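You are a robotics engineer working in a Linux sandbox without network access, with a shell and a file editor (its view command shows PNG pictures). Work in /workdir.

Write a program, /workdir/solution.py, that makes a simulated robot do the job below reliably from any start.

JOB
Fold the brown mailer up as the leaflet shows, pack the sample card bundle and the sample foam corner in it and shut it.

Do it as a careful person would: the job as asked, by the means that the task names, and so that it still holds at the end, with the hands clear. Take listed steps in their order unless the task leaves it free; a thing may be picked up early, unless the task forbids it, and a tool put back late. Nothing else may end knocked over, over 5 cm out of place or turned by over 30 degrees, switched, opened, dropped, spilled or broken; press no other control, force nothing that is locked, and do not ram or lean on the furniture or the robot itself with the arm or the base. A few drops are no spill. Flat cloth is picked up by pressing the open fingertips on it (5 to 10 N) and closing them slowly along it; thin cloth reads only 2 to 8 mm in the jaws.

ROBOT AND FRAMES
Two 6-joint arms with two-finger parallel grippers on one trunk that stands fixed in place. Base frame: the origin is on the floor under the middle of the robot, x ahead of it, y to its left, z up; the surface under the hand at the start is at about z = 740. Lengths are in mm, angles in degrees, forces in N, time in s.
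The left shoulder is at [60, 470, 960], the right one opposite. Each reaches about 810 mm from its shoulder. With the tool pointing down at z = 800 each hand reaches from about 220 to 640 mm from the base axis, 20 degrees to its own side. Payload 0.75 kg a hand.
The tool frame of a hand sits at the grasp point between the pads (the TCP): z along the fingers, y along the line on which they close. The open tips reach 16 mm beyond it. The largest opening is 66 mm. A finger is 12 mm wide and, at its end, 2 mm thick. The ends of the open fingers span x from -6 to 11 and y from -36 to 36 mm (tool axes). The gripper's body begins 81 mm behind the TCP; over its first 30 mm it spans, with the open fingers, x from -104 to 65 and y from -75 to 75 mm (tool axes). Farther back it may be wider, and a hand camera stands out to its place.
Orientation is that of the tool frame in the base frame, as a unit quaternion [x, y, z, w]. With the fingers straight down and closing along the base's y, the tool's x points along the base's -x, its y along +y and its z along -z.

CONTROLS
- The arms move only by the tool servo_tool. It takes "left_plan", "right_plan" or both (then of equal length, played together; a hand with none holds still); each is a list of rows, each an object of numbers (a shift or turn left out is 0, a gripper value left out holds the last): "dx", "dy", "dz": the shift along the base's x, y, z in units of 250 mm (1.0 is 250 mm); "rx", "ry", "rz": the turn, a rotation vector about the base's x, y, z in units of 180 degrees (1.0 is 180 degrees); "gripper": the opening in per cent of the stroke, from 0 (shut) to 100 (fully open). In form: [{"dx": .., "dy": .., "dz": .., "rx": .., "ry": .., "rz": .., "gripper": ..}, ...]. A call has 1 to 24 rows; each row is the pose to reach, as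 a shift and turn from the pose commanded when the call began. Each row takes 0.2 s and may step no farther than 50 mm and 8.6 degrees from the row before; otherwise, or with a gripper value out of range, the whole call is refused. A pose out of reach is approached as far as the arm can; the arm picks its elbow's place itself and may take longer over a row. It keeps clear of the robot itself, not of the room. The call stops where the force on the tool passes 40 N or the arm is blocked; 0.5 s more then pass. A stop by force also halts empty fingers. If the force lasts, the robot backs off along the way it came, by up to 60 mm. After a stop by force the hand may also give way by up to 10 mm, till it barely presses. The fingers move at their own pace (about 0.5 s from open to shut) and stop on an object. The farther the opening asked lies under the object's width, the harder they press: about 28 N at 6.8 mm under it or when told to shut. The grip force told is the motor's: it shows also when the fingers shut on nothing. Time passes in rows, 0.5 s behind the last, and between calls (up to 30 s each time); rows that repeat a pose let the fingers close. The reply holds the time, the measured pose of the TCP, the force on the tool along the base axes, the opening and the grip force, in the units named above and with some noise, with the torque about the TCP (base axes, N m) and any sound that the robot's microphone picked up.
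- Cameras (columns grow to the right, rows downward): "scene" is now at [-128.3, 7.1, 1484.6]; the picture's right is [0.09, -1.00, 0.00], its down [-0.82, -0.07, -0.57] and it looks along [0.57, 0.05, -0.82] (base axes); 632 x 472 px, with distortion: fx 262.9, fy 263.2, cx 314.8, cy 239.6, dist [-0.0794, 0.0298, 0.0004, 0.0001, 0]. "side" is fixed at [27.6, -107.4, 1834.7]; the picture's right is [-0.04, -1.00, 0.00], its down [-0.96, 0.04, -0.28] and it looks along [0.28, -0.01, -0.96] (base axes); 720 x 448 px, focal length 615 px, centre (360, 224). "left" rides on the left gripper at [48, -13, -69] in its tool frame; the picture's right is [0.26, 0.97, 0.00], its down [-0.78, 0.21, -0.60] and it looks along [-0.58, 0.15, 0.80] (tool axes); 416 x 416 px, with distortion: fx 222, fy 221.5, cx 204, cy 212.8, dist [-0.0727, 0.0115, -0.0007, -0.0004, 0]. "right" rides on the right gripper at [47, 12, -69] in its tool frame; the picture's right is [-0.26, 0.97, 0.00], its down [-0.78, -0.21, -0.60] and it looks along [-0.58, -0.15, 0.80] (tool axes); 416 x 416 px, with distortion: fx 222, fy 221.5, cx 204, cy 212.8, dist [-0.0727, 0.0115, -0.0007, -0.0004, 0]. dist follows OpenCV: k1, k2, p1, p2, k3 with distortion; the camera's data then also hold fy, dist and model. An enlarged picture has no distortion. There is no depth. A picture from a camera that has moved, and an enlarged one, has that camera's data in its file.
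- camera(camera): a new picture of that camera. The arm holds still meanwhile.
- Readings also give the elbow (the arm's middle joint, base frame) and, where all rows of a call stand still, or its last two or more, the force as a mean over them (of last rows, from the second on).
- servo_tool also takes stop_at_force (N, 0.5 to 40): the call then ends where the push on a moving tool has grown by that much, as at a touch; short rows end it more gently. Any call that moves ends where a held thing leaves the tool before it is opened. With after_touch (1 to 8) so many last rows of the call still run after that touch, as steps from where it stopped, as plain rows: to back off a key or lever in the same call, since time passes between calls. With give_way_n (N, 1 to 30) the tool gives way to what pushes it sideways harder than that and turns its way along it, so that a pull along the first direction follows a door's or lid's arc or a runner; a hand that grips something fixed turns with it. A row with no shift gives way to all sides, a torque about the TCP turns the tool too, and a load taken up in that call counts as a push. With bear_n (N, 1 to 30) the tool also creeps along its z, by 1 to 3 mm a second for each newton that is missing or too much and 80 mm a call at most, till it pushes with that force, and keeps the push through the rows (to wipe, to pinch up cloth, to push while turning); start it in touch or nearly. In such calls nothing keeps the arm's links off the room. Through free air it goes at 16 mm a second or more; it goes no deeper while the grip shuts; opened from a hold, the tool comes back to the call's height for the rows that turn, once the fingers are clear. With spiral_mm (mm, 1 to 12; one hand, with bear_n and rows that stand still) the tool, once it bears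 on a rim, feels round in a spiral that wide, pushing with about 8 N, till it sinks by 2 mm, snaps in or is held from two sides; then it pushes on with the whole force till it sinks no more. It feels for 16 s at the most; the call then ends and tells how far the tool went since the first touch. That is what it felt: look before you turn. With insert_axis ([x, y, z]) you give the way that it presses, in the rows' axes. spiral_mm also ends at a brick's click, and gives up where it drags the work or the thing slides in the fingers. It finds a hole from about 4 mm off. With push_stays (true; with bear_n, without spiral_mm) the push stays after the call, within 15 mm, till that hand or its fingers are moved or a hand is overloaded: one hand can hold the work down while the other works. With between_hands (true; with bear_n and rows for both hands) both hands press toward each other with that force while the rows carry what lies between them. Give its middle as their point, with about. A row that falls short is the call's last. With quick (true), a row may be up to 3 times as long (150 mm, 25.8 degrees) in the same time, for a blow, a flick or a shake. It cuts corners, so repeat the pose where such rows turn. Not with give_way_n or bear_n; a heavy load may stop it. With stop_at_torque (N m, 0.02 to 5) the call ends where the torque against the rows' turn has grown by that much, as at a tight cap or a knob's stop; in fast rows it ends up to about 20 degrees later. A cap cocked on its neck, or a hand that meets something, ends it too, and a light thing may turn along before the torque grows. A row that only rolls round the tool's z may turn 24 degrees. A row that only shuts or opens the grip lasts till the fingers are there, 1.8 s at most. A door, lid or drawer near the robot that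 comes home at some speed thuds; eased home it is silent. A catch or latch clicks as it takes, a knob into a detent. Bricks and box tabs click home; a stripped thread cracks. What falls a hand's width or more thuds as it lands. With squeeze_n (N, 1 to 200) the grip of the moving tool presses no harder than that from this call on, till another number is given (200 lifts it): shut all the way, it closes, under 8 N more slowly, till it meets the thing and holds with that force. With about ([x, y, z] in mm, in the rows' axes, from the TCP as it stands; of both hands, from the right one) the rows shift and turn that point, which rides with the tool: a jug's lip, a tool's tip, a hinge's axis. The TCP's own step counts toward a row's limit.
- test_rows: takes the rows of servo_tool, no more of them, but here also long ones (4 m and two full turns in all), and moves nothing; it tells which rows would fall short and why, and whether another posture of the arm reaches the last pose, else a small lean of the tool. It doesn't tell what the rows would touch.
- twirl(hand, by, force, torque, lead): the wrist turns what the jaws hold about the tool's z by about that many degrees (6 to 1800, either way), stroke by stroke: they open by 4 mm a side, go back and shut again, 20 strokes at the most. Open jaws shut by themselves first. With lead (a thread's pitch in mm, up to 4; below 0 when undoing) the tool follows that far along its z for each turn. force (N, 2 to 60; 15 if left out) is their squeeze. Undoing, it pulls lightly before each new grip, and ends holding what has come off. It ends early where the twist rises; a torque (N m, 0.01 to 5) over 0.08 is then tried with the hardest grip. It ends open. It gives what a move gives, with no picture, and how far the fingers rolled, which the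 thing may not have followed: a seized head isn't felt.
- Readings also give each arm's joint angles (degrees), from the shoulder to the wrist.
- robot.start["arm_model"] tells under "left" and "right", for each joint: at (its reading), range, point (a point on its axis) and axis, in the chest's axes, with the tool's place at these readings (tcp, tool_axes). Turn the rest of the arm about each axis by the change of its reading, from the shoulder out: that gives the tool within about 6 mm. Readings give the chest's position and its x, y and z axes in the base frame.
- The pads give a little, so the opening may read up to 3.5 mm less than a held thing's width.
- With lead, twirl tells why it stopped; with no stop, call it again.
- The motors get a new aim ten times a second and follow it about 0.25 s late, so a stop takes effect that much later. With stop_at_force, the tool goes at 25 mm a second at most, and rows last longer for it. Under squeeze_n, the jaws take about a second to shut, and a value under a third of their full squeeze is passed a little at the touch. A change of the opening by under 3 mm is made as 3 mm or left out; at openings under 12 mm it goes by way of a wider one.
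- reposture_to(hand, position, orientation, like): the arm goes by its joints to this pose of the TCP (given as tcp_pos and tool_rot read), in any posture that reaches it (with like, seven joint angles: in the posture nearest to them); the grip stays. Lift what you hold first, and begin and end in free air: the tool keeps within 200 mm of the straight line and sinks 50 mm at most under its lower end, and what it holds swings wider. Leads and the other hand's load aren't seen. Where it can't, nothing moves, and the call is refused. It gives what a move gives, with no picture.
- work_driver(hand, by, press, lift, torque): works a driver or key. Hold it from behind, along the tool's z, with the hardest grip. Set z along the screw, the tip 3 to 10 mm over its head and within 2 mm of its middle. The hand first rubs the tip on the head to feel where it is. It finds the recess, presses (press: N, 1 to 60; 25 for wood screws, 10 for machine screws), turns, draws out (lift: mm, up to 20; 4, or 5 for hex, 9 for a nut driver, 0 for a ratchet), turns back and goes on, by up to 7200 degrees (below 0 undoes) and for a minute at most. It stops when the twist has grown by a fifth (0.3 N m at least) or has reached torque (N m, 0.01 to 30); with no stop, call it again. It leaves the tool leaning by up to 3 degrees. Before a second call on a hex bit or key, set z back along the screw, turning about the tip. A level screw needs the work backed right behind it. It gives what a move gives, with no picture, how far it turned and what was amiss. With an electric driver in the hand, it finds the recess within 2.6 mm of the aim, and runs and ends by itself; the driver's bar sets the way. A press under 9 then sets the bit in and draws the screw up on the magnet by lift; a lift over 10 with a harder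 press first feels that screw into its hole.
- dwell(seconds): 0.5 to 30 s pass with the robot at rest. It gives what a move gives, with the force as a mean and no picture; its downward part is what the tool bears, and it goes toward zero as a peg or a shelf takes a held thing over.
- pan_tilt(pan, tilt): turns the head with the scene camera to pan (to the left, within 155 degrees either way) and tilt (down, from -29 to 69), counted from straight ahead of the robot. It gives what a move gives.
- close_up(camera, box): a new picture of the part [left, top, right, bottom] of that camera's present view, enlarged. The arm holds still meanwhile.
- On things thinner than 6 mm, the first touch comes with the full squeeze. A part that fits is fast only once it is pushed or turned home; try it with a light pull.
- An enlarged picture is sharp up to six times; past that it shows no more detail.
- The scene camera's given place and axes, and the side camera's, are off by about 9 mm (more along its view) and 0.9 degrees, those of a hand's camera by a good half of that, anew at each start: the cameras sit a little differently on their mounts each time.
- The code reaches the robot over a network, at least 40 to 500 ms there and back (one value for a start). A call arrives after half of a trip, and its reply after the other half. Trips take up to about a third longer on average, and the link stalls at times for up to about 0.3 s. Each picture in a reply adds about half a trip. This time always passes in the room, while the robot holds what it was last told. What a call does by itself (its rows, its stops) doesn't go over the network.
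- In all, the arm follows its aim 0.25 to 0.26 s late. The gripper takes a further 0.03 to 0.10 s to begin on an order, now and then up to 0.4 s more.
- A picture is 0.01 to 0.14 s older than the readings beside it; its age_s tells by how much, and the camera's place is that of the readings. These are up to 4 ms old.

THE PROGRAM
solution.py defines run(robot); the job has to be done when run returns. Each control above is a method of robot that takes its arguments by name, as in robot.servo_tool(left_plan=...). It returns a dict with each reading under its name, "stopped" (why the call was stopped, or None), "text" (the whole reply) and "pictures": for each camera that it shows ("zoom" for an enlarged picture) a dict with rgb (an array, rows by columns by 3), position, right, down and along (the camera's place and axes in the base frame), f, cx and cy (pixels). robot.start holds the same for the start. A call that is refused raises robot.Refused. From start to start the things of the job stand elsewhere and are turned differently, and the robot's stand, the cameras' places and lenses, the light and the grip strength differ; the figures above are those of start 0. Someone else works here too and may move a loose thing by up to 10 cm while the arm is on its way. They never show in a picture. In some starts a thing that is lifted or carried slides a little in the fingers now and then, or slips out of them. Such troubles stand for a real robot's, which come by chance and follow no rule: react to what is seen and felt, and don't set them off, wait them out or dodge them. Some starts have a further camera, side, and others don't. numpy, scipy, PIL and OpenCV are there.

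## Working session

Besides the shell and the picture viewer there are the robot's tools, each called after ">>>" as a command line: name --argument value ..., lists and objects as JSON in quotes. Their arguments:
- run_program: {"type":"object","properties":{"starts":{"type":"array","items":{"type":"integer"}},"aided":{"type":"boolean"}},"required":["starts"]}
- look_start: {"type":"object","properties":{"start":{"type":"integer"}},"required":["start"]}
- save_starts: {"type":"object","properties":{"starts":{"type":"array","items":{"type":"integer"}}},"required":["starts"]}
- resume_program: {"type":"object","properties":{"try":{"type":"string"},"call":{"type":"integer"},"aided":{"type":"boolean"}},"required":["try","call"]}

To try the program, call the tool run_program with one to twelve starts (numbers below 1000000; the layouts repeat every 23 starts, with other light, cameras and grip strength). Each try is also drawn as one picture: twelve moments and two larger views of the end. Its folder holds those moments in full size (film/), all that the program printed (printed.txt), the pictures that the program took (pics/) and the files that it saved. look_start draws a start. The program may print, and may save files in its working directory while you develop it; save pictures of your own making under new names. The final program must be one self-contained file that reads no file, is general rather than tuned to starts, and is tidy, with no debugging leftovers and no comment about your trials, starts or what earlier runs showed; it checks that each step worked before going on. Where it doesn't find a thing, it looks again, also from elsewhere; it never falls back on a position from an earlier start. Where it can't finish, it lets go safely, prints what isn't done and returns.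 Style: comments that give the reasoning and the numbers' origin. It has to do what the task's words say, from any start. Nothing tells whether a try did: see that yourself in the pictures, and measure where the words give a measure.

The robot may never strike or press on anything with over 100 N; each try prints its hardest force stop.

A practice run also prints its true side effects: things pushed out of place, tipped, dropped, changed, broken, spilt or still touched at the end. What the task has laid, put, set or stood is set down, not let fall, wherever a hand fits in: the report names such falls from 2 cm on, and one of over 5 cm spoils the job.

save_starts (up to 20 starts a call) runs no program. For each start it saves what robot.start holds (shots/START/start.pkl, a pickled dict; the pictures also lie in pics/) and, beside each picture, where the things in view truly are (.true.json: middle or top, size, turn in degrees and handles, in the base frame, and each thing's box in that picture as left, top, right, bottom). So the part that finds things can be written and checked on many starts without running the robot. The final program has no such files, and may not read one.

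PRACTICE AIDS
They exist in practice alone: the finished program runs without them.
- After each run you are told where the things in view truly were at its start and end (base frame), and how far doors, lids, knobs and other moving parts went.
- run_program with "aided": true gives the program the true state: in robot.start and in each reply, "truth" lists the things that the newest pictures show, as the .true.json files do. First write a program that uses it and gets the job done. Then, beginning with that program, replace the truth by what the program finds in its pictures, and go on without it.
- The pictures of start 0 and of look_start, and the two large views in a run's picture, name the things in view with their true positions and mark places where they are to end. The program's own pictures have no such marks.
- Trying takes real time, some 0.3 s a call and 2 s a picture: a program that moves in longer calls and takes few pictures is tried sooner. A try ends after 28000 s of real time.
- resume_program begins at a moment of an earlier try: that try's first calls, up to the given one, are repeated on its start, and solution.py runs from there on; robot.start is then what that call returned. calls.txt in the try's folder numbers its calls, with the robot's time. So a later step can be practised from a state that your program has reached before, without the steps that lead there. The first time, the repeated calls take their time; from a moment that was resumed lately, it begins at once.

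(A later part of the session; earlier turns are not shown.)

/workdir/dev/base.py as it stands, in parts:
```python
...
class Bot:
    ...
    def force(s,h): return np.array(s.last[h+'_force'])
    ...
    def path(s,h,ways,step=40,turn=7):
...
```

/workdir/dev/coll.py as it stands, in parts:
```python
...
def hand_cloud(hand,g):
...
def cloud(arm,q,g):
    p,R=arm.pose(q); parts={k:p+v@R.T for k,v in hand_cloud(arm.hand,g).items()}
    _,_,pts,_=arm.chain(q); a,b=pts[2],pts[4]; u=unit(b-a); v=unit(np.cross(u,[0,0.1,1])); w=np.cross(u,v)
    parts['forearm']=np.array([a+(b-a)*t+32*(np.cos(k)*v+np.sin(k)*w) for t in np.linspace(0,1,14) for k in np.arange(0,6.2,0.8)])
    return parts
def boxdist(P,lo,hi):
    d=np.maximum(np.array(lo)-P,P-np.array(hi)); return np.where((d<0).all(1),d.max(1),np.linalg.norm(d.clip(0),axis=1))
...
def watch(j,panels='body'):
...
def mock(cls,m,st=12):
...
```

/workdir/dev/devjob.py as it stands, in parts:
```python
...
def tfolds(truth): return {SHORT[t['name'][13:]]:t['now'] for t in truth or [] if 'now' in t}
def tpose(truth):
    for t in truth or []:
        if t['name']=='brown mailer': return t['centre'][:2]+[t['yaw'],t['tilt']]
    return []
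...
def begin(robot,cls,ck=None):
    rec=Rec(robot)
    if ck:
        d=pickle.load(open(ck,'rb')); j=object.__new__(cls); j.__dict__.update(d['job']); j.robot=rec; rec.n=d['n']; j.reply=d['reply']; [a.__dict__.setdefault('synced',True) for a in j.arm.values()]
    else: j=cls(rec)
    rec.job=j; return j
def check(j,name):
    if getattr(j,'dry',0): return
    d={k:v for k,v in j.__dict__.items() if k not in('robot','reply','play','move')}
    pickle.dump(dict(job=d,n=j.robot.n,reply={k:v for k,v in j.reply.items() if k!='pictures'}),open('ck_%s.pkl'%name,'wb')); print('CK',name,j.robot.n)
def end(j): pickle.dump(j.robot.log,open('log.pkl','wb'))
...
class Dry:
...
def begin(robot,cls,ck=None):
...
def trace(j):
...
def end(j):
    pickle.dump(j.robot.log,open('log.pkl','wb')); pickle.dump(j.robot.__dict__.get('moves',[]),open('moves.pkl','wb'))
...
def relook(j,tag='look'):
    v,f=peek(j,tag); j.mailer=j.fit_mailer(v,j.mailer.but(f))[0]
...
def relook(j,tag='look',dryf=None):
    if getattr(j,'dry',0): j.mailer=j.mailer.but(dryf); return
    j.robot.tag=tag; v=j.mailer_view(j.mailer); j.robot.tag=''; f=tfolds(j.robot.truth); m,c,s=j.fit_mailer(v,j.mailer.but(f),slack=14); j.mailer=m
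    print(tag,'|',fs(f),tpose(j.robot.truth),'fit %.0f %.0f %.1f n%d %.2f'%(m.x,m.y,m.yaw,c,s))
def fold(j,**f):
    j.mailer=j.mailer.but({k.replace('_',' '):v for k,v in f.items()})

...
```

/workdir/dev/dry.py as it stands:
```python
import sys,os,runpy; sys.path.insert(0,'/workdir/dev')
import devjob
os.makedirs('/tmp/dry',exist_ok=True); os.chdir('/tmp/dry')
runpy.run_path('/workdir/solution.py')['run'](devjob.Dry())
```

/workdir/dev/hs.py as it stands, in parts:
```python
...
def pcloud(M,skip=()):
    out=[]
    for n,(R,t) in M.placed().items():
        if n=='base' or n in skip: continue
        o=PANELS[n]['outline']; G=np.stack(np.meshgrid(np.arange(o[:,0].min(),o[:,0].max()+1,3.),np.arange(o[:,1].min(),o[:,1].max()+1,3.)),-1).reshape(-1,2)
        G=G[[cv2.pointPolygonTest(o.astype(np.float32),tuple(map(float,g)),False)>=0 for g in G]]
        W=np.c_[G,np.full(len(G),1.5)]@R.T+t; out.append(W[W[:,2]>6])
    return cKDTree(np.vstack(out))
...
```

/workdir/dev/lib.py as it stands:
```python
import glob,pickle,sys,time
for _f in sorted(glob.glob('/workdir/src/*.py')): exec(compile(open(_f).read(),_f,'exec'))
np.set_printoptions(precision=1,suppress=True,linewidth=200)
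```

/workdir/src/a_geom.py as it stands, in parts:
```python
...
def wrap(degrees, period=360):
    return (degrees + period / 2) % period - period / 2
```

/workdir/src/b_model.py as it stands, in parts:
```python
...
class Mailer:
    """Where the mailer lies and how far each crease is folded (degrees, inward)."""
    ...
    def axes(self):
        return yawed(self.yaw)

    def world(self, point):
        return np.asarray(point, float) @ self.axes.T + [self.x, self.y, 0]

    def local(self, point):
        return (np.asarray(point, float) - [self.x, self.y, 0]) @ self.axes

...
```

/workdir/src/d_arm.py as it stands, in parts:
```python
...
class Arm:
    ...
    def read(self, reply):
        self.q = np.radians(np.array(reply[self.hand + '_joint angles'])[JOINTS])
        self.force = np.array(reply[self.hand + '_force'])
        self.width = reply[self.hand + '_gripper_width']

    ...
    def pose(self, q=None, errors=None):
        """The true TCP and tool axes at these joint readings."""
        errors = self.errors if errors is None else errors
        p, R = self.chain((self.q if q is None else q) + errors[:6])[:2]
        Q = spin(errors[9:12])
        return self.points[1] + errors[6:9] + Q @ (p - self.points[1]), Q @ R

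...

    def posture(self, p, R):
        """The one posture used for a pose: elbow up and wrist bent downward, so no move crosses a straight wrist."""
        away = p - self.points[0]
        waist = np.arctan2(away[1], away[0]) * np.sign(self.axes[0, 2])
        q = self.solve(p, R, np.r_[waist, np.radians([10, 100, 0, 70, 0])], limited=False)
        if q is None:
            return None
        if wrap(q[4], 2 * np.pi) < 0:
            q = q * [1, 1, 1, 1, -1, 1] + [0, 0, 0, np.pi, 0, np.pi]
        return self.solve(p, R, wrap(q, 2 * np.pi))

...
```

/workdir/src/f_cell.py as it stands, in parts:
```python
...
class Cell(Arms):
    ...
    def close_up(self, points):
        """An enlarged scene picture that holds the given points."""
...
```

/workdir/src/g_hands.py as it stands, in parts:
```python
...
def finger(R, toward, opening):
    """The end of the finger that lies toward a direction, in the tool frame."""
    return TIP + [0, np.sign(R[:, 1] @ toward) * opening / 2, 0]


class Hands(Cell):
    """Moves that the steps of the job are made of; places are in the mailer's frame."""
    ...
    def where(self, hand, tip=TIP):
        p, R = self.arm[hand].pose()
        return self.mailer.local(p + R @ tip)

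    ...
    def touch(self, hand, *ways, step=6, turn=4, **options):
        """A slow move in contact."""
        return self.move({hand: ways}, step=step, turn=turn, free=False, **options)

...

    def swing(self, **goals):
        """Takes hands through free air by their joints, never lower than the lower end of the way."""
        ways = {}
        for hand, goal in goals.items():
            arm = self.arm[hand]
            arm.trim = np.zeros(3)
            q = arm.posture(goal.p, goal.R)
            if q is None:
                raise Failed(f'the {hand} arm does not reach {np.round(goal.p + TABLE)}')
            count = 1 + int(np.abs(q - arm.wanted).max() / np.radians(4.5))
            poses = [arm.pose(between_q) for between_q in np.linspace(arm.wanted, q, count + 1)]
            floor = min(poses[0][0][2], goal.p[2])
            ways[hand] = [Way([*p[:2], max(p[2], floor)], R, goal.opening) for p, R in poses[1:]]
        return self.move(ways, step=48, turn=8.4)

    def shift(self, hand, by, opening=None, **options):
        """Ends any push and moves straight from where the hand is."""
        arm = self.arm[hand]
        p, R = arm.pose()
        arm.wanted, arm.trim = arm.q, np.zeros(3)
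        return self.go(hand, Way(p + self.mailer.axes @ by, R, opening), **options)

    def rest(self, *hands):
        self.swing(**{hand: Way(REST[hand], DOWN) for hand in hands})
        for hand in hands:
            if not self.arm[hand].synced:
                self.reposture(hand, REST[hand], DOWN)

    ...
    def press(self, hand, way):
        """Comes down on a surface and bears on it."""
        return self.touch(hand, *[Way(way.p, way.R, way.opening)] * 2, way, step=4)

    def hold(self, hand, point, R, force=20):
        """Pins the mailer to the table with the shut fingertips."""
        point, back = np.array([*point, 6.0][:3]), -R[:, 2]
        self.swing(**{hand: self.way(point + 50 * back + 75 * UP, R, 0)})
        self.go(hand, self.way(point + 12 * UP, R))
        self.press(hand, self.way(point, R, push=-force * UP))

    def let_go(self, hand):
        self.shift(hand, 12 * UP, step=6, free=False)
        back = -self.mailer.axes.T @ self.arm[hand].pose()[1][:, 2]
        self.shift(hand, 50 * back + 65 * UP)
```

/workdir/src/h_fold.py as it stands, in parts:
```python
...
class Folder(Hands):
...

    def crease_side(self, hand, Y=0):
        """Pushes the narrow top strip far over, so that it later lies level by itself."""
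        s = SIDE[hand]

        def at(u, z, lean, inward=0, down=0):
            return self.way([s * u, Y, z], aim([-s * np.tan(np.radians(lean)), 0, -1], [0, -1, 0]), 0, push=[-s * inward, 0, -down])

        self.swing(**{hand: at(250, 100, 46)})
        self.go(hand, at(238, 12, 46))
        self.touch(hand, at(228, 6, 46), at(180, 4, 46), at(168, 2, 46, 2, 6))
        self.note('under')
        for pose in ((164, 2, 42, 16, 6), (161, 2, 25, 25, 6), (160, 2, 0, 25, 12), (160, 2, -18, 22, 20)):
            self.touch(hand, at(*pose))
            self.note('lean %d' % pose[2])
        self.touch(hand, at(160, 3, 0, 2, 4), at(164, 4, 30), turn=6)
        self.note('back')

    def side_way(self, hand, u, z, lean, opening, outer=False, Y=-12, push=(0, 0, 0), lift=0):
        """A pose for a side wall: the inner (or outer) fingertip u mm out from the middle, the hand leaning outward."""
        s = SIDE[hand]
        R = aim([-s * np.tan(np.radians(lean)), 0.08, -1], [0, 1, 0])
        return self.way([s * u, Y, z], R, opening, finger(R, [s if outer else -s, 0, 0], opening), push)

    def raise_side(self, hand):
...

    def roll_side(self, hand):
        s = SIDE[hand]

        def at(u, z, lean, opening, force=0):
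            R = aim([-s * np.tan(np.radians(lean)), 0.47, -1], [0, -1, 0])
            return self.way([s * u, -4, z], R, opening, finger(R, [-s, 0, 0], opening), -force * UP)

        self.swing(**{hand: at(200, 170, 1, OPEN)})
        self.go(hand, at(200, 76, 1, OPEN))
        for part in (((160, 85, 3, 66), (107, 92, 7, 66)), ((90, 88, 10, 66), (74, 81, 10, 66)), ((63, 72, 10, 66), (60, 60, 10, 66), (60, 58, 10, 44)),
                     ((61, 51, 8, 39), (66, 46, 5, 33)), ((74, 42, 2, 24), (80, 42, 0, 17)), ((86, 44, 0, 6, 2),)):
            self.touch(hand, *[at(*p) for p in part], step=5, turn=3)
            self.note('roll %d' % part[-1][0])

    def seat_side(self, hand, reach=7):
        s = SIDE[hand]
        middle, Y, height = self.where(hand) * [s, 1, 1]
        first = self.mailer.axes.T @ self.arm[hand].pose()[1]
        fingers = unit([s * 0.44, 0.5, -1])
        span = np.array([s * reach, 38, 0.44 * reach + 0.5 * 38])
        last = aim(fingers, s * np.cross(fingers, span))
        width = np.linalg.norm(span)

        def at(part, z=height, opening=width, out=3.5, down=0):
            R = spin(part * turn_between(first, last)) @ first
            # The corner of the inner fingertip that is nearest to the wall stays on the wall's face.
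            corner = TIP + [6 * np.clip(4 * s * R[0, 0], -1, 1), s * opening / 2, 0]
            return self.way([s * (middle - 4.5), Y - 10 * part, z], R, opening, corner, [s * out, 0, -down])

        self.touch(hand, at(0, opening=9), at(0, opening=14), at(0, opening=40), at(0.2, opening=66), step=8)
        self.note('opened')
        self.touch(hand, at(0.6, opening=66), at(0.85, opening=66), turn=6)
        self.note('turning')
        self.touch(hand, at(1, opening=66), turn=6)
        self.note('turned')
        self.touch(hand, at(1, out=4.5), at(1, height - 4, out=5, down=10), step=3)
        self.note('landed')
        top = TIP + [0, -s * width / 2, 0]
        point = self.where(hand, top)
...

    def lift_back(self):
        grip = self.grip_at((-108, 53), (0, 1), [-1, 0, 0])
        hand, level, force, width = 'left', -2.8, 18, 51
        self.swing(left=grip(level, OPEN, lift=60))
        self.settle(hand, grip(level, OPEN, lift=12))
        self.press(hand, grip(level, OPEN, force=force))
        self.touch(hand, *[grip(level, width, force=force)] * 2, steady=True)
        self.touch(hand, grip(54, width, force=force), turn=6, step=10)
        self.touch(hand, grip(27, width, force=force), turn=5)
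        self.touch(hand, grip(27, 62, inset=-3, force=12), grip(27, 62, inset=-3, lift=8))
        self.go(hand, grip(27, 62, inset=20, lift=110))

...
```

```bash
cd /workdir; cat >> dev/devjob.py <<'E'
def foot(j,h,tag):
    j.robot.tag=tag; j.close_up(j.mailer.world(np.array([[150,0,0],[-150,0,0],[0,100,100],[0,-80,0]]))); j.robot.tag=''
    if getattr(j,'dry',0): return
    f=tfolds(j.robot.truth); o,t,i=[f.get(h+' '+n,np.nan) for n in('outer','top','inner')]; a=np.radians(np.cumsum([o,t,i])); L=np.array([63.1,6.8,65.3])
    s=' '.join('%s%s w%.1f F%s'%(k[0],np.round(j.where(k)).astype(int).tolist(),j.arm[k].width,np.round(j.arm[k].force@j.mailer.axes).astype(int).tolist()) for k in [h]).replace(', ',',')
    print(' ',tag,s,'g%.0f'%j.reply[h+'_grip_force'],'| %.1f %.1f %.1f foot u%.1f z%.1f'%(o,t,i,93.2+L@np.cos(a),1.5+L@np.sin(a)),'b%.0f f%.0f'%(f.get('back',np.nan),f.get('front',np.nan)),str(tpose(j.robot.truth)).replace('.0','').replace(' ',''))
E
cat > solution.py <<'E'
import sys; sys.path.insert(0,'/workdir/dev')
from devjob import *
from coll import *
def run(robot):
    j=begin(robot,Folder,'/workdir/runs/070_start12/ck_lheld.pkl')
    try:
        trace(j); h='left'; s=-1
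        if getattr(j,'dry',0): watch(j)
        j.let_go('right'); j.rest('right')
        P=j.where(h); R=j.mailer.axes.T@j.arm[h].pose()[1]
        def at(tilt,z,g,down): return j.way([P[0],P[1],z],rot([0,-s,0],tilt)@R,g,push=[0,0,-down])
        foot(j,h,'begin')
        for z in (P[2],55):
            j.touch(h,at(0,z,0,0),at(0,z,0,0),at(0,z,0,0),at(0,z,0,14)); foot(j,h,'hard')
            for t in (6,12,18,24):
                j.touch(h,at(t,z,0,16),turn=2); foot(j,h,'tilt %d'%t)
                if j.clicks: return
            j.touch(h,at(0,z,0,2),turn=4); foot(j,h,'back')
            j.touch(h,at(0,z,14,0),at(0,z,14,0),at(0,55,14,0),at(0,55,14,0),step=3); foot(j,h,'loose')
    except Failed as e: print('FAILED',e)
    finally: end(j)
E
python3 dev/dry.py 2>&1 | tail -30
```

```text
(no output)
```

>>> resume_program --try "070_start12" --call 388 --aided true

```text
start 12: the program ran to its end; ended at 813 s after 32 calls; force stops 0; side effects: sample box left side is still touched; sample box left inner is still touched; picture: runs/072_start12/film.png
truly, at the start (base frame, mm): brown mailer middle [387.0, 130.0, 741.0], turned -88.0 degrees; sample card bundle middle [391.0, 453.0, 748.0], turned 55.0 degrees; brown mailer inside top [391.0, 130.0, 743.0], turned -88.0 degrees; sample foam corner middle [531.0, -172.0, 748.0], turned 33.0 degrees; brown mailer right wall top middle [391.0, -30.0, 741.0], turned to 0.0 degrees (shut 90.0, open 0.0); brown mailer right inner wall middle [392.0, -64.0, 741.0], turned to 0.0 degrees (shut 90.0, open 0.0); brown mailer right outer wall middle [391.0, 5.0, 741.0], turned to -0.0 degrees (shut 90.0, open 0.0); brown mailer right front ear middle [304.0, 13.0, 741.0], turned to -0.0 degrees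 (shut 90.0, open 0.0); brown mailer right back ear middle [477.0, 18.0, 741.0], turned to 0.0 degrees (shut 90.0, open 0.0); brown mailer front wall middle [300.0, 128.0, 741.0], turned to 0.0 degrees (shut 90.0, open 0.0); brown mailer back wall middle [475.0, 132.0, 741.0], turned to -0.0 degrees (shut 90.0, open 0.0); brown mailer left wall top middle [383.0, 290.0, 741.0], turned to 0.0 degrees (shut 90.0, open 0.0); brown mailer left outer wall middle [384.0, 255.0, 741.0], turned to -0.0 degrees (shut 90.0, open 0.0); brown mailer left inner wall middle [382.0, 324.0, 741.0], turned to 0.0 degrees (shut 90.0, open 0.0); brown mailer left front ear middle [298.0, 243.0, 741.0], turned to -0.0 degrees (shut 90.0, open 0.0); brown mailer right lid wing middle [565.0, 30.0, 741.0], turned to 0.0 degrees (shut 90.0, open 0.0)
truly, at the end (base frame, mm): brown mailer middle [386.0, 26.0, 749.0], turned -77.0 degrees; sample card bundle middle [391.0, 453.0, 748.0], turned 55.0 degrees; brown mailer inside top [390.0, 27.0, 750.0], turned -77.0 degrees; sample foam corner middle [531.0, -172.0, 748.0], turned 33.0 degrees; brown mailer left wall top middle [367.0, 110.0, 821.0], turned to 54.9 degrees (shut 90.0, open 0.0); brown mailer left inner wall middle [369.0, 103.0, 792.0], turned to 113.7 degrees (shut 90.0, open 0.0); brown mailer left outer wall middle [366.0, 115.0, 788.0], turned to 89.6 degrees (shut 90.0, open 0.0); brown mailer left front ear middle [335.0, 104.0, 787.0], turned to 89.5 degrees (shut 90.0, open 0.0); brown mailer left lid wing middle [422.0, 133.0, 875.0], turned to 1.3 degrees (shut 90.0, open 0.0); brown mailer front wall middle [331.0, 11.0, 780.0], turned to 88.3 degrees (shut 90.0, open 0.0); brown mailer back wall middle [443.0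, 37.0, 780.0], turned to 88.7 degrees (shut 90.0, open 0.0); brown mailer lid middle [446.0, 30.0, 866.0], turned to -0.3 degrees (shut 90.0, open 0.0); brown mailer right inner wall middle [406.0, -60.0, 773.0], turned to 85.5 degrees (shut 90.0, open 0.0); brown mailer right wall top middle [407.0, -66.0, 804.0], turned to 93.9 degrees (shut 90.0, open 0.0); brown mailer right front ear middle [375.0, -71.0, 773.0], turned to 89.5 degrees (shut 90.0, open 0.0); brown mailer right outer wall middle [407.0, -67.0, 773.0], turned to 89.6 degrees (shut 90.0, open 0.0)
truly, parts that move: brown mailer right wall top turns from 90 (shut) to 0 (open) degrees: 0 at the start, 0 to 94.8 on the way, 93.9 at the end; brown mailer right inner wall turns from 90 (shut) to 0 (open) degrees: 0 at the start, 0 to 85.5 on the way, 85.5 at the end; brown mailer right outer wall turns from 90 (shut) to 0 (open) degrees: -0 at the start, -0 to 89.8 on the way, 89.6 at the end; brown mailer right front ear turns from 90 (shut) to 0 (open) degrees: -0 at the start, -0 to 89.5 on the way, 89.5 at the end; brown mailer right back ear turns from 90 (shut) to 0 (open) degrees: 0 at the start, 0 to 0 on the way, 0 at the end; brown mailer front wall turns from 90 (shut) to 0 (open) degrees: 0 at the start, 0 to 88.3 on the way, 88.3 at the end; brown mailer back wall turns from 90 (shut) to 0 (open) degrees: -0 at the start, -0 to 88.7 on the way, 88.7 at the end; brown mailer left wall top turns from 90 (shut) to 0 (open) degrees: 0 at the start, 0 to 65.9 on the way, 54.9 at the end
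  begin l[-91,-6,42] w8.1 F[0,0,2] g23 | 90.2 64.3 115.5 foot u86.8 z2.2 b89 f88 [388,22,-77,0]
  hard l[-91,-8,42] w8.1 F[0,2,21] g23 | 90.3 63.9 115.9 foot u86.9 z2.3 b89 f88 [387,22,-77,0]
  tilt 6 l[-91,-7,41] w9.0 F[-4,-2,20] g26 | 90.4 64.1 115.7 foot u86.8 z2.2 b89 f88 [387,22,-77,0]
  tilt 12 l[-91,-7,41] w11.2 F[-5,-1,20] g33 | 90.4 64.6 115.2 foot u86.8 z2.2 b89 f88 [387,22,-77,0]
  tilt 18 l[-92,-7,40] w14.3 F[-8,-3,22] g33 | 90.4 65.8 114.1 foot u86.9 z2.0 b89 f88 [387,22,-77,0]
  tilt 24 l[-93,-7,40] w17.9 F[-8,-3,22] g33 | 90.4 65.9 113.9 foot u86.8 z2.0 b89 f88 [387,22,-77,0]
  back l[-91,-7,40] w8.1 F[3,0,1] g20 | 90.4 59.8 119.8 foot u86.9 z2.7 b89 f88 [386,22,-77,0]
  loose l[-91,-7,54] w14.0 F[1,0,-2] g2 | 89.7 55.8 113.8 foot u75.8 z4.3 b89 f88 [385,27,-77,5]
  hard l[-99,-10,41] w8.1 F[1,-1,8] g33 | 90.4 60.6 119.1 foot u86.9 z2.6 b89 f88 [382,29,-77,0]
  tilt 6 l[-99,-10,40] w9.2 F[-4,-1,7] g33 | 90.4 61.3 118.3 foot u86.8 z2.5 b89 f88 [382,29,-77,0]
  tilt 12 l[-98,-9,40] w11.8 F[-5,-1,7] g32 | 90.4 62.3 117.4 foot u86.8 z2.4 b89 f88 [383,27,-77,0]
  tilt 18 l[-96,-8,41] w14.3 F[-6,0,9] g33 | 90.4 63.1 116.6 foot u86.8 z2.3 b89 f88 [384,25,-77,0]
  tilt 24 l[-96,-6,42] w17.6 F[-5,0,9] g33 | 90.4 63.3 116.4 foot u86.8 z2.3 b89 f88 [385,24,-78,1]
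  back l[-93,-7,51] w8.1 F[2,1,0] g26 | 90.4 59.4 120.2 foot u86.9 z2.7 b89 f88 [385,24,-77,0]
  loose l[-90,-6,54] w14.6 F[1,0,-2] g2 | 89.6 54.9 113.7 foot u74.8 z4.6 b89 f88 [386,26,-77,4]
```

```bash
cd /workdir/dev; cat > h6.py <<'E'
from hs import *
from scipy.optimize import minimize
F=dict(front=89,back=90,**{f'{h} {p}':90 for h in HANDS for p in ('outer','top','inner','front ear','back ear')})
m=Mailer(395,0,-90,F); j=mock(Folder,m)
T=pcloud(m,('left top','left inner','left outer','left front ear','left back ear','lid','flap','left wing','right wing'))
TL=pcloud(m,[n for n in PANELS if n not in('lid','flap','left wing','right wing')])
def cl(h,g):
    p=hand_cloud(h,g); return np.vstack(list(p.values())),np.concatenate([[k]*len(v) for k,v in p.items()])
HA,NA=cl('left',9); HB,NB=cl('right',0)
def ev(x,cam,show=False):
    YA,lean,zA,Y,l,az,r=x
    wa=j.way([-90,YA,zA],aim([0,lean,-1],[0,cam,0]),9); A=wa.p+HA@wa.R.T
    z=np.array([-np.sin(np.radians(l))*np.cos(np.radians(az)),np.sin(np.radians(l))*np.sin(np.radians(az)),-np.cos(np.radians(l))]); R=rot(z,r)@aim(z,-UP)
    w=j.way([-90,Y,70],R,0); B=w.p+HB@w.R.T
    d,i=cKDTree(A).query(B); k=d.argmin()
    o=dict(arm=d[k],wallA=T.query(A)[0].min()+6,wallB=T.query(B[np.linalg.norm(B-w.p,axis=1)>25])[0].min()+6,lidA=TL.query(A)[0].min()+10,lidB=TL.query(B)[0].min()+10,table=B[:,2].min()-5,deck=boxdist(B,[-400,-605,-100],[185,605,93]).min(),
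       Y=(50-abs(Y))*1.6,YA=(46-abs(YA))*1.5,zA=(60-zA)*2,l=(l-42),l2=(84-l))
    # nothing behind the lid or back wall
    for n,C in (('A',A),('B',B)):
        L=m.local(C); o['behind'+n]=66-L[np.abs(L[:,0])<140,1].max()+2
    if show:
        q=j.arm['right'].posture(w.p,w.R); qa=j.arm['left'].posture(wa.p,wa.R)
        print('%.1f'%min(o.values()),cam,np.round(x,2).tolist(),NA[i[k]],NB[k],{k:round(v) for k,v in o.items() if v<min(o.values())+4},None if q is None else np.degrees(q).round(),None if qa is None else np.degrees(qa).round())
    return min(o.values())
rng=np.random.default_rng(0); sc=np.array([10,0.15,4,10,6,12,25])
for cam in (-1,1):
  for front in (0,1):
    X=[np.array([rng.uniform(0,30) if front else rng.uniform(-30,0),rng.uniform(0.1,1.0),48,-36 if front else 25,rng.uniform(50,78),rng.uniform(-10,80),rng.uniform(0,360)]) for _ in range(500)]
    X.sort(key=lambda x:-ev(x,cam))
    for x in X[:3]:
        f=ev(x,cam)
        for it in range(700):
            y=x+sc*rng.normal(size=7)*rng.choice([0.1,0.3,0.7]); g=ev(y,cam)
            if g>f: x,f=y,g
        ev(x,cam,True)
E
time python3 h6.py
```

```text
8.8 -1 [-27.85, 1.0, 48.75, -2.99, 70.06, 7.37, 259.48] rail d405 {'arm': 12, 'wallA': 9, 'lidB': 11, 'behindB': 12} [ 50.  50.  88. 125.  38. 115.] [ 68.  34. 106. -69.  44. 122.]
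8.2 -1 [-32.95, 0.93, 45.6, 23.91, 68.49, 26.24, 329.9] rail rail {'arm': 8, 'wallA': 8, 'wallB': 10, 'lidB': 11, 'behindB': 11} [ 55.  49.  89. 161.  27. 163.] [ 68.  34. 106. -67.  43. 120.]
8.2 -1 [-38.25, 0.76, 50.13, 26.61, 54.19, 32.27, 135.84] rail wrist {'arm': 10, 'wallA': 8, 'lidB': 12, 'YA': 12, 'l': 12, 'behindB': 10} [ 57.  46.  83. 166.   4. -31.] [ 66.  32. 105. -56.  42. 109.]
3.4 -1 [18.58, 0.53, 48.04, -36.86, 73.15, 6.61, 23.71] cam f+ {'arm': 3, 'behindA': 7} [  52.   49.   93.  133.   43. -129.] [ 56.  36.  93. -36.  41.  82.]
4.3 -1 [8.77, 0.42, 51.76, -40.04, 76.06, 39.07, 110.31] cam f+ {'arm': 4, 'wallB': 7, 'l2': 8, 'behindA': 5} [  67.   49.   98. -157.   45.  -82.] [ 55.  35.  92. -28.  43.  74.]
3.8 -1 [23.13, 0.55, 50.28, -30.09, 79.85, 15.5, 355.94] f- f- {'arm': 4, 'wallB': 7, 'l2': 4, 'behindA': 5} [  55.   51.   96.  154.   49. -170.] [ 56.  36.  93. -37.  41.  82.]
8.3 1 [-33.63, 0.77, 47.36, 25.08, 59.54, 31.13, 128.97] f+ f- {'arm': 9, 'wallA': 8, 'wallB': 10} [ 56.  47.  86. 170.  13. -43.] [ 66.  33. 105. -58.  41. -69.]
8.0 1 [-37.98, 0.78, 52.5, 23.64, 57.93, 27.44, 227.56] f+ rail {'arm': 10, 'wallA': 8, 'lidB': 12, 'behindB': 8} [ 56.  47.  85. 148.  11.  75.] [ 67.  32. 105. -58.  42. -69.]
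8.3 1 [-18.58, 1.0, 46.27, 29.6, 74.1, 26.82, 331.43] rail rail {'arm': 9, 'wallA': 8, 'wallB': 9, 'lidB': 10, 'l2': 10, 'behindB': 8} [ 54.  51.  89. 165.  35. 161.] [ 67.  36. 105. -70.  44. -58.]
9.0 1 [24.02, 0.37, 47.87, -35.45, 71.32, 12.81, 46.56] rail f+ {'arm': 9, 'wallB': 9, 'lidA': 12, 'l2': 13, 'behindA': 10} [  55.   47.   95.  144.   38. -111.] [  54.   37.   88.  -24.   44. -111.]
11.9 1 [6.89, 0.27, 47.18, -42.43, 70.47, 39.93, -7.92] f+ f- {'arm': 13, 'wallB': 12, 'Y': 12, 'l2': 14} [  68.   46.   97. -151.   37.  154.] [  53.   37.   88.  -16.   48. -117.]
12.5 1 [5.8, 0.2, 43.95, -41.51, 68.21, 39.86, 355.37] d405 d405 {'arm': 13, 'wallB': 13, 'lidA': 13, 'Y': 14, 'l2': 16, 'behindA': 14} [  68.   45.   97. -149.   33.  155.] [  52.   38.   86.  -12.   50. -121.]
real	0m39.517s
user	0m39.537s
sys	0m0.091s
```

```bash
cd /workdir; cp src/h_fold.py dev/old_h_fold_1.txt; python3 - <<'E'
s=open('src/h_fold.py').read()
a=s.index("    def crease_side"); b=s.index("    def side_way"); s=s[:a]+s[b:]
a=s.index("    def roll_side"); b=s.index("    def lift_back")
s=s[:a]+'''    def roll_side(self, hand):
        s = SIDE[hand]

        def at(u, z, lean, opening, force=0):
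            R = aim([-s * np.tan(np.radians(lean)), 0.24, -1], [0, 1, 0])
            return self.way([s * u, 6, z], R, opening, finger(R, [-s, 0, 0], opening), -force * UP)

        self.swing(**{hand: at(200, 170, 1, OPEN)})
        self.go(hand, at(200, 76, 1, OPEN))
        for part in (((160, 85, 3, 66), (107, 92, 7, 66), (90, 88, 10, 66), (74, 81, 10, 66), (63, 72, 10, 66), (60, 60, 10, 66), (60, 58, 10, 44)),
                     ((61, 51, 8, 39), (66, 46, 5, 33), (74, 43, 2, 24), (80, 43, 0, 17), (86, 45, 0, 6, 2))):
            self.touch(hand, *[at(*p) for p in part], step=5, turn=3)
            self.note('roll %d' % part[-1][0])

    def seat_side(self, hand):
        """While one hand squeezes the double wall, the other presses its ridge down until the tabs click."""
        s, other = SIDE[hand], OTHER[hand]
        middle = self.where(hand)
        lean, turn = np.radians([67, 38])
        R = aim([s * np.sin(lean) * np.cos(turn), np.sin(lean) * np.sin(turn), -np.cos(lean)], -UP)

        def at(back, lift, force=0):
            return self.way([middle[0] + s, middle[1] - 46, 75 + lift] - back * R[:, 2], R, 0, push=-force * UP)

        self.swing(**{other: at(110, 50)})
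        self.go(other, at(50, 14), at(0, 10), step=20)
        self.note('over')
        clicks = self.clicks
        self.press(other, at(0, 0, 8))
        for force in (16, 23, 30):
            self.touch(other, at(0, -1, force))
            self.foot(hand, 'pressed %d' % force)
            if self.clicks > clicks:
                break
        self.shift(other, 10 * UP, step=6, free=False)
        self.go(other, at(50, 18), at(110, 50))

'''+s[b:]
open('src/h_fold.py','w').write(s)
E
sed -i 's/for k in \[h\]).replace/for k in HANDS).replace/' dev/devjob.py; echo "Hands.foot=foot" >> dev/devjob.py
cat > solution.py <<'E'
import sys; sys.path.insert(0,'/workdir/dev')
from devjob import *
from coll import *
def run(robot):
    j=begin(robot,Folder,'/workdir/runs/069_start12/ck_rlatched.pkl')
    try:
        trace(j)
        if getattr(j,'dry',0): watch(j)
        j.hold('right',(46,2),aim([-0.22,0.28,-1],[0,1,0]),24)
        note=j.note; j.note=lambda t:0
        j.raise_side('left'); fold(j,left_outer=50); del j.note
        j.roll_side('left'); fold(j,left_outer=90,left_top=60,left_inner=120)
        j.shift('right',[4,0,14],step=6,free=False); j.shift('right',[25,-15,75]); j.shift('right',[60,-40,20]); j.foot('left','free'); check(j,'lsq')
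        j.seat_side('left')
        j.shift('left',[0,0,0],24); j.shift('left',[0,-20,90]); j.rest(*HANDS)
        fold(j,left_outer=90,left_top=90,left_inner=90,left_back_ear=90,back=90,front=90)
        relook(j); check(j,'latched')
    except Failed as e: print('FAILED',e)
    finally: end(j)
E
python3 dev/dry.py 2>&1 | tail -30
```

```text
   ! raise_side:91 touch:26 l cam:left wing=3;
   ! raise_side:94 go:22 l lim=7(j5);
   ! roll_side:107 touch:26 l cam:left wing=3;
   ! roll_side:107 touch:26 l cam:left wing=4; arms=7(rail/rail); l cam:lid=5;
   ! shift:51 go:22 arms=8(rail/rail);
   ! shift:51 go:22 arms=15(rail/rail);
FAILED the right arm does not reach [288.  -5. 917.]
```

```bash
cd /workdir/dev; cat > h7.py <<'E'
from hs import *
for yaw in (-77,-90,-100):
  m=Mailer(395,10,yaw); j=mock(Folder,m); s=-1; a=j.arm['right']
  for r in (0,-25):
    lean, turn = np.radians([67, 38]); z=np.array([s * np.sin(lean) * np.cos(turn), np.sin(lean) * np.sin(turn), -np.cos(lean)]); R=rot(z,r)@aim(z,-UP)
    out=[]
    for back,lift in ((0,0),(50,14),(110,50),(60,60)):
        w=j.way([-91,-40,75+lift]-back*R[:,2],R,0); L=a.limits; a.limits=L*0+[-9,9]; q=a.posture(w.p,w.R); a.limits=L
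        out.append(None if q is None else np.degrees(q).round().astype(int).tolist())
    print(yaw,r,*out)
print(np.degrees(a.limits).round().tolist())
E
python3 h7.py
```

```text
-77 0 [63, 42, 101, 177, 30, -178] [63, 32, 113, 177, 32, -178] [63, 16, 126, 176, 29, -177] [63, 24, 115, 176, 26, -177]
-77 -25 [63, 42, 101, 177, 30, 157] [63, 32, 113, 177, 32, 157] [63, 16, 126, 176, 29, 158] [63, 24, 115, 176, 26, 158]
-90 0 [67, 45, 94, -150, 29, 159] [69, 35, 107, -149, 32, 160] [72, 20, 119, -142, 30, 154] [69, 27, 109, -142, 27, 153]
-90 -25 [67, 45, 94, -150, 29, 134] [69, 35, 107, -149, 32, 135] [72, 20, 119, -142, 31, 129] [70, 27, 109, -142, 27, 127]
-100 0 [70, 48, 87, -126, 32, 142] [72, 38, 100, -125, 35, 143] [77, 24, 111, -117, 36, 137] [73, 31, 102, -117, 32, 134]
-100 -25 [70, 48, 87, -125, 32, 116] [73, 39, 99, -125, 35, 118] [77, 24, 111, -117, 36, 112] [73, 31, 102, -117, 32, 109]
[[-175.0, 175.0], [-104.0, 70.0], [2.0, 178.0], [-175.0, 175.0], [-105.0, 126.0], [-175.0, 175.0]]
```

```bash
cd /workdir; python3 - <<'E'
s=open('src/d_arm.py').read()
s=s.replace('''    def posture(self, p, R):
        """The one posture used for a pose: elbow up and wrist bent downward, so no move crosses a straight wrist."""''','''    def posture(self, p, R, bend=1):
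        """The posture for a pose: elbow up, and the wrist bent downward (1) or upward (-1)."""''')
s=s.replace("        if wrap(q[4], 2 * np.pi) < 0:","        if wrap(q[4], 2 * np.pi) * bend < 0:")
open('src/d_arm.py','w').write(s)
s=open('src/g_hands.py').read()
s=s.replace("def swing(self, **goals):","def swing(self, bend=1, **goals):").replace("q = arm.posture(goal.p, goal.R)","q = arm.posture(goal.p, goal.R, bend)")
open('src/g_hands.py','w').write(s)
s=open('src/h_fold.py').read()
s=s.replace("self.swing(**{other: at(110, 50)})","self.swing(-1, **{other: at(110, 50)})")
open('src/h_fold.py','w').write(s)
E
python3 dev/dry.py 2>&1 | tail -30
```

```text
   ! raise_side:91 touch:26 l cam:left wing=3;
   ! raise_side:94 go:22 l lim=7(j5);
   ! roll_side:107 touch:26 l cam:left wing=3;
   ! roll_side:107 touch:26 l cam:left wing=4; arms=7(rail/rail); l cam:lid=5;
   ! shift:51 go:22 arms=8(rail/rail);
   ! shift:51 go:22 arms=15(rail/rail);
   ! seat_side:120 swing:44 r q5=1;
   ! seat_side:121 go:22 arms=2(d405/f+);
   ! press:72 touch:26 arms=4(d405/f+);
   ! seat_side:126 touch:26 arms=6(f+/f-);
   ! shift:51 go:22 arms=3(d405/f+);
   ! seat_side:131 go:22 arms=8(d405/f+);
   ! shift:51 go:22 l cam:lid=5; l cam:left wing=4;
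   ! rest:54 swing:44 r q5=0;
```

```bash
cd /workdir; cat > /tmp/dbg.py <<'E'
import sys; sys.path.insert(0,'/workdir/dev')
import devjob,runpy,os
from coll import *
os.chdir('/tmp/dry')
def note(j,t):
    if t=='over':
        for h in HANDS:
            C=cloud(j.arm[h],j.arm[h].q,j.arm[h].opening); print(h,j.where(h),j.mailer.axes.T@j.arm[h].pose()[1])
            for k in ('d405','f+','f-','rail'): L=j.mailer.local(C[k]); print(' ',k,L.min(0),L.max(0))
devjob.Hands.note=note
runpy.run_path('/workdir/solution.py')['run'](devjob.Dry())
E
python3 /tmp/dbg.py | grep -v '!'; sed -n 1,14p dev/coll.py | grep -n d405
```

```text
left [-89.   6.  45.] [[ 0.   1.   0. ]
 [ 1.  -0.   0.2]
 [ 0.2  0.  -1. ]]
  d405 [-112.  -136.3  128.1] [-66.  -46.7 200. ]
  f+ [-86.  -44.7  43.7] [-59.   16.8 146.1]
  f- [-119.   -44.7   43.7] [-92.   16.8 146.1]
  rail [-166.   -50.2  132.9] [-12.    5.2 172.8]
right [-90. -40.  85.] [[ 0.3 -0.6 -0.7]
 [-0.2 -0.8  0.6]
 [-0.9 -0.  -0.4]]
  d405 [ -56.5 -145.6  153.7] [ 36.1 -59.2 247.9]
  f+ [ -92.8 -123.2   79.9] [-14.7 -38.7 149.5]
  f- [-91.7 -96.9  79.9] [  5.8 -37.3 149.5]
  rail [ -75.5 -177.5  102.2] [ 55.7 -27.7 159.5]
```

```bash
cd /workdir; cat > /tmp/dbg.py <<'E'
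import sys; sys.path.insert(0,'/workdir/dev')
import devjob,runpy,os
from coll import *
os.chdir('/tmp/dry')
def note(j,t):
    if t=='over':
        C={h:cloud(j.arm[h],j.arm[h].q,j.arm[h].opening) for h in HANDS}
        for a,A in C['left'].items():
            for b,B in C['right'].items():
                d,i=cKDTree(A).query(B); k=d.argmin()
                if d[k]<25: print(a,b,round(d[k]),j.mailer.local(A[i[k]]),j.mailer.local(B[k]))
devjob.Hands.note=note
runpy.run_path('/workdir/solution.py')['run'](devjob.Dry())
E
python3 /tmp/dbg.py | grep -v '!'
```

```text
f- f- 11 [-96.8 -29.3  93.1] [-90.6 -37.3  90.1]
f- f+ 11 [-96.8 -29.3  93.1] [-91.7 -38.7  90.1]
f+ f- 6 [-59.  -41.9 120.9] [-54.9 -43.3 117.5]
f+ f+ 12 [-79.9 -37.5 106.5] [-83.1 -47.1 100.3]
rail f- 4 [-35.7 -43.4 132.9] [-37.5 -46.8 131.2]
rail f+ 24 [-71.3 -43.4 132.9] [-68.8 -61.  117.5]
rail rail 13 [-12.  -47.9 151.7] [ -2.6 -55.7 148.2]
d405 f- 19 [-66.  -68.6 141.2] [-50.9 -64.  131.2]
d405 f+ 2 [-66.  -90.6 136. ] [-67.6 -91.8 134.6]
d405 rail 6 [ -66.  -128.6  149.5] [ -60.9 -130.4  148.2]
d405 d405 21 [ -66.  -103.4  189.5] [ -46.  -103.6  195.2]
wrist d405 19 [-59.  -73.4 236.3] [-49.4 -86.4 226.4]
```

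```bash
cd /workdir/dev; python3 - <<'E'
s=open('h6.py').read()
s=s.replace("w=j.way([-90,Y,70],R,0); B=w.p+HB@w.R.T","w=j.way([-90,Y,75],R,0); B=w.p+HB@w.R.T")
s=s.replace("d,i=cKDTree(A).query(B); k=d.argmin()","d,i=cKDTree(np.r_[A,A-[0,0,6]]).query(B); k=d.argmin(); i=i%len(A)")
s=s.replace("q=j.arm['right'].posture(w.p,w.R)","q=j.arm['right'].posture(w.p,w.R,-1)").replace("+10,lidB","+14,lidB").replace("66-L","70-L")
s=s.replace("for cam in (-1,1):\n  for front in (0,1):","for cam in (1,):\n  for front in (1,1,1):")
open('h6.py','w').write(s)
E
python3 h6.py
```

```text
13.9 1 [10.0, 0.21, 48.89, -41.33, 69.99, 34.9, 347.82] f+ f- {'arm': 14, 'wallB': 14, 'lidA': 16, 'Y': 14, 'l2': 14, 'behindA': 14} [ 66.  45.  98.  18. -34. -24.] [  52.   38.   85.  -12.   51. -121.]
10.2 1 [24.66, 0.34, 51.0, -37.8, 72.8, 18.69, 29.08] f+ f- {'arm': 10, 'wallB': 11, 'l2': 11, 'behindA': 10} [ 57.  46.  98. -21. -39.  42.] [  53.   37.   87.  -21.   46. -114.]
11.5 1 [11.68, 0.21, 49.22, -41.58, 68.78, 33.27, 272.88] d405 f- {'arm': 12, 'wallB': 12, 'deck': 15, 'Y': 13, 'l2': 15, 'behindA': 12} [ 65.  44.  99.  15. -32. -97.] [  52.   38.   85.  -12.   51. -121.]
12.6 1 [15.86, 0.27, 47.74, -39.53, 70.94, 34.25, 341.49] d405 f+ {'arm': 13, 'wallB': 13, 'lidA': 15, 'l2': 13, 'behindA': 13} [ 65.  45.  99.  16. -35. -28.] [  52.   38.   86.  -16.   48. -118.]
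12.4 1 [15.23, 0.25, 44.26, -42.24, 71.58, 33.05, 336.68] rail rail {'arm': 13, 'wallB': 13, 'lidA': 15, 'Y': 12, 'l2': 12, 'behindA': 12} [ 65.  45.  99.  13. -36. -31.] [  52.   38.   86.  -15.   48. -119.]
12.1 1 [22.74, 0.37, 50.23, -40.4, 71.94, 29.85, 341.26] rail rail {'arm': 12, 'wallB': 12, 'lidA': 16, 'Y': 15, 'l2': 12, 'behindA': 15} [ 63.  45.  99.   5. -37. -22.] [  54.   37.   88.  -23.   45. -111.]
14.0 1 [11.05, 0.23, 52.36, -41.17, 69.95, 33.73, 346.65] f+ f- {'arm': 14, 'wallB': 14, 'lidA': 16, 'Y': 14, 'zA': 15, 'l2': 14, 'behindA': 14} [ 65.  45.  99.  15. -34. -23.] [  52.   37.   85.  -13.   50. -120.]
7.7 1 [13.64, 0.2, 46.15, -38.07, 72.6, 28.53, 137.92] rail rail {'arm': 8, 'wallB': 8, 'l2': 11, 'behindA': 9} [ 62.  46.  99.   1. -38. 137.] [  51.   38.   84.  -11.   51. -122.]
13.6 1 [7.85, 0.19, 49.09, -41.46, 70.38, 37.97, 354.8] f+ f- {'arm': 14, 'wallB': 14, 'lidA': 15, 'Y': 14, 'l2': 14, 'behindA': 14} [ 67.  45.  98.  25. -35. -21.] [  52.   38.   84.  -11.   52. -122.]
```

```bash
cd /workdir; python3 - <<'E'
s=open('src/h_fold.py').read()
s=s.replace("0.24, -1], [0, 1, 0])\n            return self.way([s * u, 6, z]","0.22, -1], [0, 1, 0])\n            return self.way([s * u, 10, z]")
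s=s.replace("(74, 43, 2, 24), (80, 43, 0, 17), (86, 45, 0, 6, 2)","(74, 45, 2, 24), (80, 46, 0, 17), (86, 48, 0, 6, 2)")
s=s.replace("np.radians([67, 38])","np.radians([70, 35])").replace("""        R = aim([s * np.sin(lean) * np.cos(turn), np.sin(lean) * np.sin(turn), -np.cos(lean)], -UP)
""","""        fingers = [s * np.sin(lean) * np.cos(turn), np.sin(lean) * np.sin(turn), -np.cos(lean)]
        R = rot(fingers, 12 * s) @ aim(fingers, -UP)
""").replace("[middle[0] + s, middle[1] - 46, 75 + lift]","[middle[0], middle[1] - 50, 75 + lift]").replace("at(50, 14), at(0, 10), step=20","at(50, 6), at(0, 6), step=20").replace("self.shift(other, 10 * UP, step=6, free=False)\n        self.go(other, at(50, 18)","self.shift(other, 7 * UP, step=6, free=False)\n        self.go(other, at(50, 6)").replace("at(110, 50)","at(120, 30)")
open('src/h_fold.py','w').write(s)
E
python3 dev/dry.py 2>&1 | tail -30
```

```text
   ! raise_side:91 touch:26 l cam:left wing=3;
   ! raise_side:94 go:22 l lim=7(j5);
   ! roll_side:107 touch:26 l cam:left wing=-1;
   ! roll_side:107 touch:26 l cam:left wing=-1; arms=8(rail/rail); l cam:lid=0;
   ! shift:51 go:22 arms=8(rail/rail);
   ! shift:51 go:22 arms=16(rail/rail);
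   ! seat_side:121 swing:44 r q5=0;
   ! seat_side:122 go:22 arms=12(f+/f-);
   ! seat_side:127 touch:26 arms=13(f+/f-);
   ! shift:51 go:22 arms=12(f+/f-);
   ! shift:51 go:22 l cam:lid=1; l cam:left wing=-1;
   ! rest:54 swing:44 r q5=1;
```

>>> resume_program --try "069_start12" --call 353 --aided true

```text
start 12: the program ran to its end; ended at 795 s after 44 calls; force stops 0; side effects: none; picture: runs/073_start12/film.png
truly, at the start (base frame, mm): brown mailer middle [387.0, 130.0, 741.0], turned -88.0 degrees; sample card bundle middle [391.0, 453.0, 748.0], turned 55.0 degrees; brown mailer inside top [391.0, 130.0, 743.0], turned -88.0 degrees; sample foam corner middle [531.0, -172.0, 748.0], turned 33.0 degrees; brown mailer right wall top middle [391.0, -30.0, 741.0], turned to 0.0 degrees (shut 90.0, open 0.0); brown mailer right inner wall middle [392.0, -64.0, 741.0], turned to 0.0 degrees (shut 90.0, open 0.0); brown mailer right outer wall middle [391.0, 5.0, 741.0], turned to -0.0 degrees (shut 90.0, open 0.0); brown mailer right front ear middle [304.0, 13.0, 741.0], turned to -0.0 degrees (shut 90.0, open 0.0); brown mailer right back ear middle [477.0, 18.0, 741.0], turned to 0.0 degrees (shut 90.0, open 0.0); brown mailer front wall middle [300.0, 128.0, 741.0], turned to 0.0 degrees (shut 90.0, open 0.0); brown mailer back wall middle [475.0, 132.0, 741.0], turned to -0.0 degrees (shut 90.0, open 0.0); brown mailer left wall top middle [383.0, 290.0, 741.0], turned to 0.0 degrees (shut 90.0, open 0.0); brown mailer left outer wall middle [384.0, 255.0, 741.0], turned to -0.0 degrees (shut 90.0, open 0.0); brown mailer left inner wall middle [382.0, 324.0, 741.0], turned to 0.0 degrees (shut 90.0, open 0.0); brown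 mailer left front ear middle [298.0, 243.0, 741.0], turned to -0.0 degrees (shut 90.0, open 0.0); brown mailer right lid wing middle [565.0, 30.0, 741.0], turned to 0.0 degrees (shut 90.0, open 0.0)
truly, at the end (base frame, mm): brown mailer middle [385.0, 23.0, 741.0], turned -77.0 degrees; sample card bundle middle [391.0, 453.0, 748.0], turned 55.0 degrees; brown mailer inside top [389.0, 24.0, 743.0], turned -77.0 degrees; sample foam corner middle [531.0, -172.0, 748.0], turned 33.0 degrees; brown mailer left lid wing middle [416.0, 139.0, 860.0], turned to 1.3 degrees (shut 90.0, open 0.0); brown mailer left wall top middle [364.0, 111.0, 806.0], turned to 70.8 degrees (shut 90.0, open 0.0); brown mailer left outer wall middle [363.0, 114.0, 773.0], turned to 89.9 degrees (shut 90.0, open 0.0); brown mailer left inner wall middle [364.0, 107.0, 776.0], turned to 108.2 degrees (shut 90.0, open 0.0); brown mailer left front ear middle [332.0, 103.0, 772.0], turned to 89.5 degrees (shut 90.0, open 0.0); brown mailer left back ear middle [395.0, 118.0, 772.0], turned to 89.5 degrees (shut 90.0, open 0.0); brown mailer right front ear middle [374.0, -72.0, 772.0], turned to 89.5 degrees (shut 90.0, open 0.0); brown mailer right wall top middle [406.0, -65.0, 804.0], turned to 94.0 degrees (shut 90.0, open 0.0); brown mailer right lid wing middle [466.0, -66.0, 860.0], turned to -1.4 degrees (shut 90.0, open 0.0); brown mailer right outer wall middle [406.0, -68.0, 773.0], turned to 89.6 degrees (shut 90.0, open 0.0); brown mailer tuck flap middle [441.0, 36.0, 942.0], turned to -0.0 degrees (shut 90.0, open 0.0); brown mailer right inner wall middle [405.0, -61.0, 773.0], turned to 85.4 degrees (shut 90.0, open 0.0)
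truly, parts that move: brown mailer right wall top turns from 90 (shut) to 0 (open) degrees: 0 at the start, 0 to 94.9 on the way, 94 at the end; brown mailer right inner wall turns from 90 (shut) to 0 (open) degrees: 0 at the start, 0 to 85.4 on the way, 85.4 at the end; brown mailer right outer wall turns from 90 (shut) to 0 (open) degrees: -0 at the start, -0 to 89.6 on the way, 89.6 at the end; brown mailer right front ear turns from 90 (shut) to 0 (open) degrees: -0 at the start, -0 to 89.5 on the way, 89.5 at the end; brown mailer right back ear turns from 90 (shut) to 0 (open) degrees: 0 at the start, 0 to 0 on the way, 0 at the end; brown mailer front wall turns from 90 (shut) to 0 (open) degrees: 0 at the start, 0 to 88.3 on the way, 88.3 at the end; brown mailer back wall turns from 90 (shut) to 0 (open) degrees: -0 at the start, -0 to 90.2 on the way, 89.3 at the end; brown mailer left wall top turns from 90 (shut) to 0 (open) degrees: 0 at the start, 0 to 75.4 on the way, 70.8 at the end
  roll 60 l[-81,12,56] w44 F[-3,0,3] r[46,3,5] w0 F[-3,4,30] | back=89 front=88 lbe=90 lfe=93 li=92 lo=90 lt=23 ri=85 ro=90 rt=95 [390,23,-76,0]
  roll 86 l[-88,12,45] w13 F[7,4,0] r[46,2,5] w0 F[-1,0,30] | back=89 front=88 lbe=90 lfe=90 li=133 lo=90 lt=32 ri=85 ro=90 rt=94 [390,23,-76,0]
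  free l[-92,8,44] w8.7 F[1,1,1] r[133,-50,119] w0.0 F[-1,2,0] g18 | 90.5 53.9 123.2 foot u84.4 z3.3 b89 f88 [385,23,-77,0]
CK lsq 379
  over l[-92,7,43] w8 F[0,0,1] r[-91,-42,79] w0 F[1,-1,1] | back=89 front=88 lbe=90 lfe=90 li=120 lo=90 lt=59 ri=85 rt=94 [385,23,-77,0]
  pressed 16 l[-92,7,43] w8.4 F[2,2,0] r[-93,-43,75] w0.0 F[-4,3,20] g13 | 90.4 60.5 119.1 foot u86.8 z2.6 b89 f88 [385,23,-77,0]
  pressed 23 l[-92,7,43] w8.4 F[1,2,1] r[-93,-43,75] w0.0 F[-5,4,26] g14 | 90.4 63.6 116.2 foot u86.9 z2.3 b89 f88 [385,23,-77,0]
  pressed 30 l[-91,7,43] w8.7 F[1,3,1] r[-93,-43,75] w0.0 F[-2,3,31] g14 | 90.4 72.4 107.7 foot u86.8 z1.3 b89 f88 [385,23,-77,0]
look | lbe=90 lfe=90 li=108 lo=90 lt=71 rfe=90 ri=85 ro=90 rt=94 [385.0, 23.0, -77.0, 0] fit 391 21 -76.4 n157 0.49
CK latched 397
```

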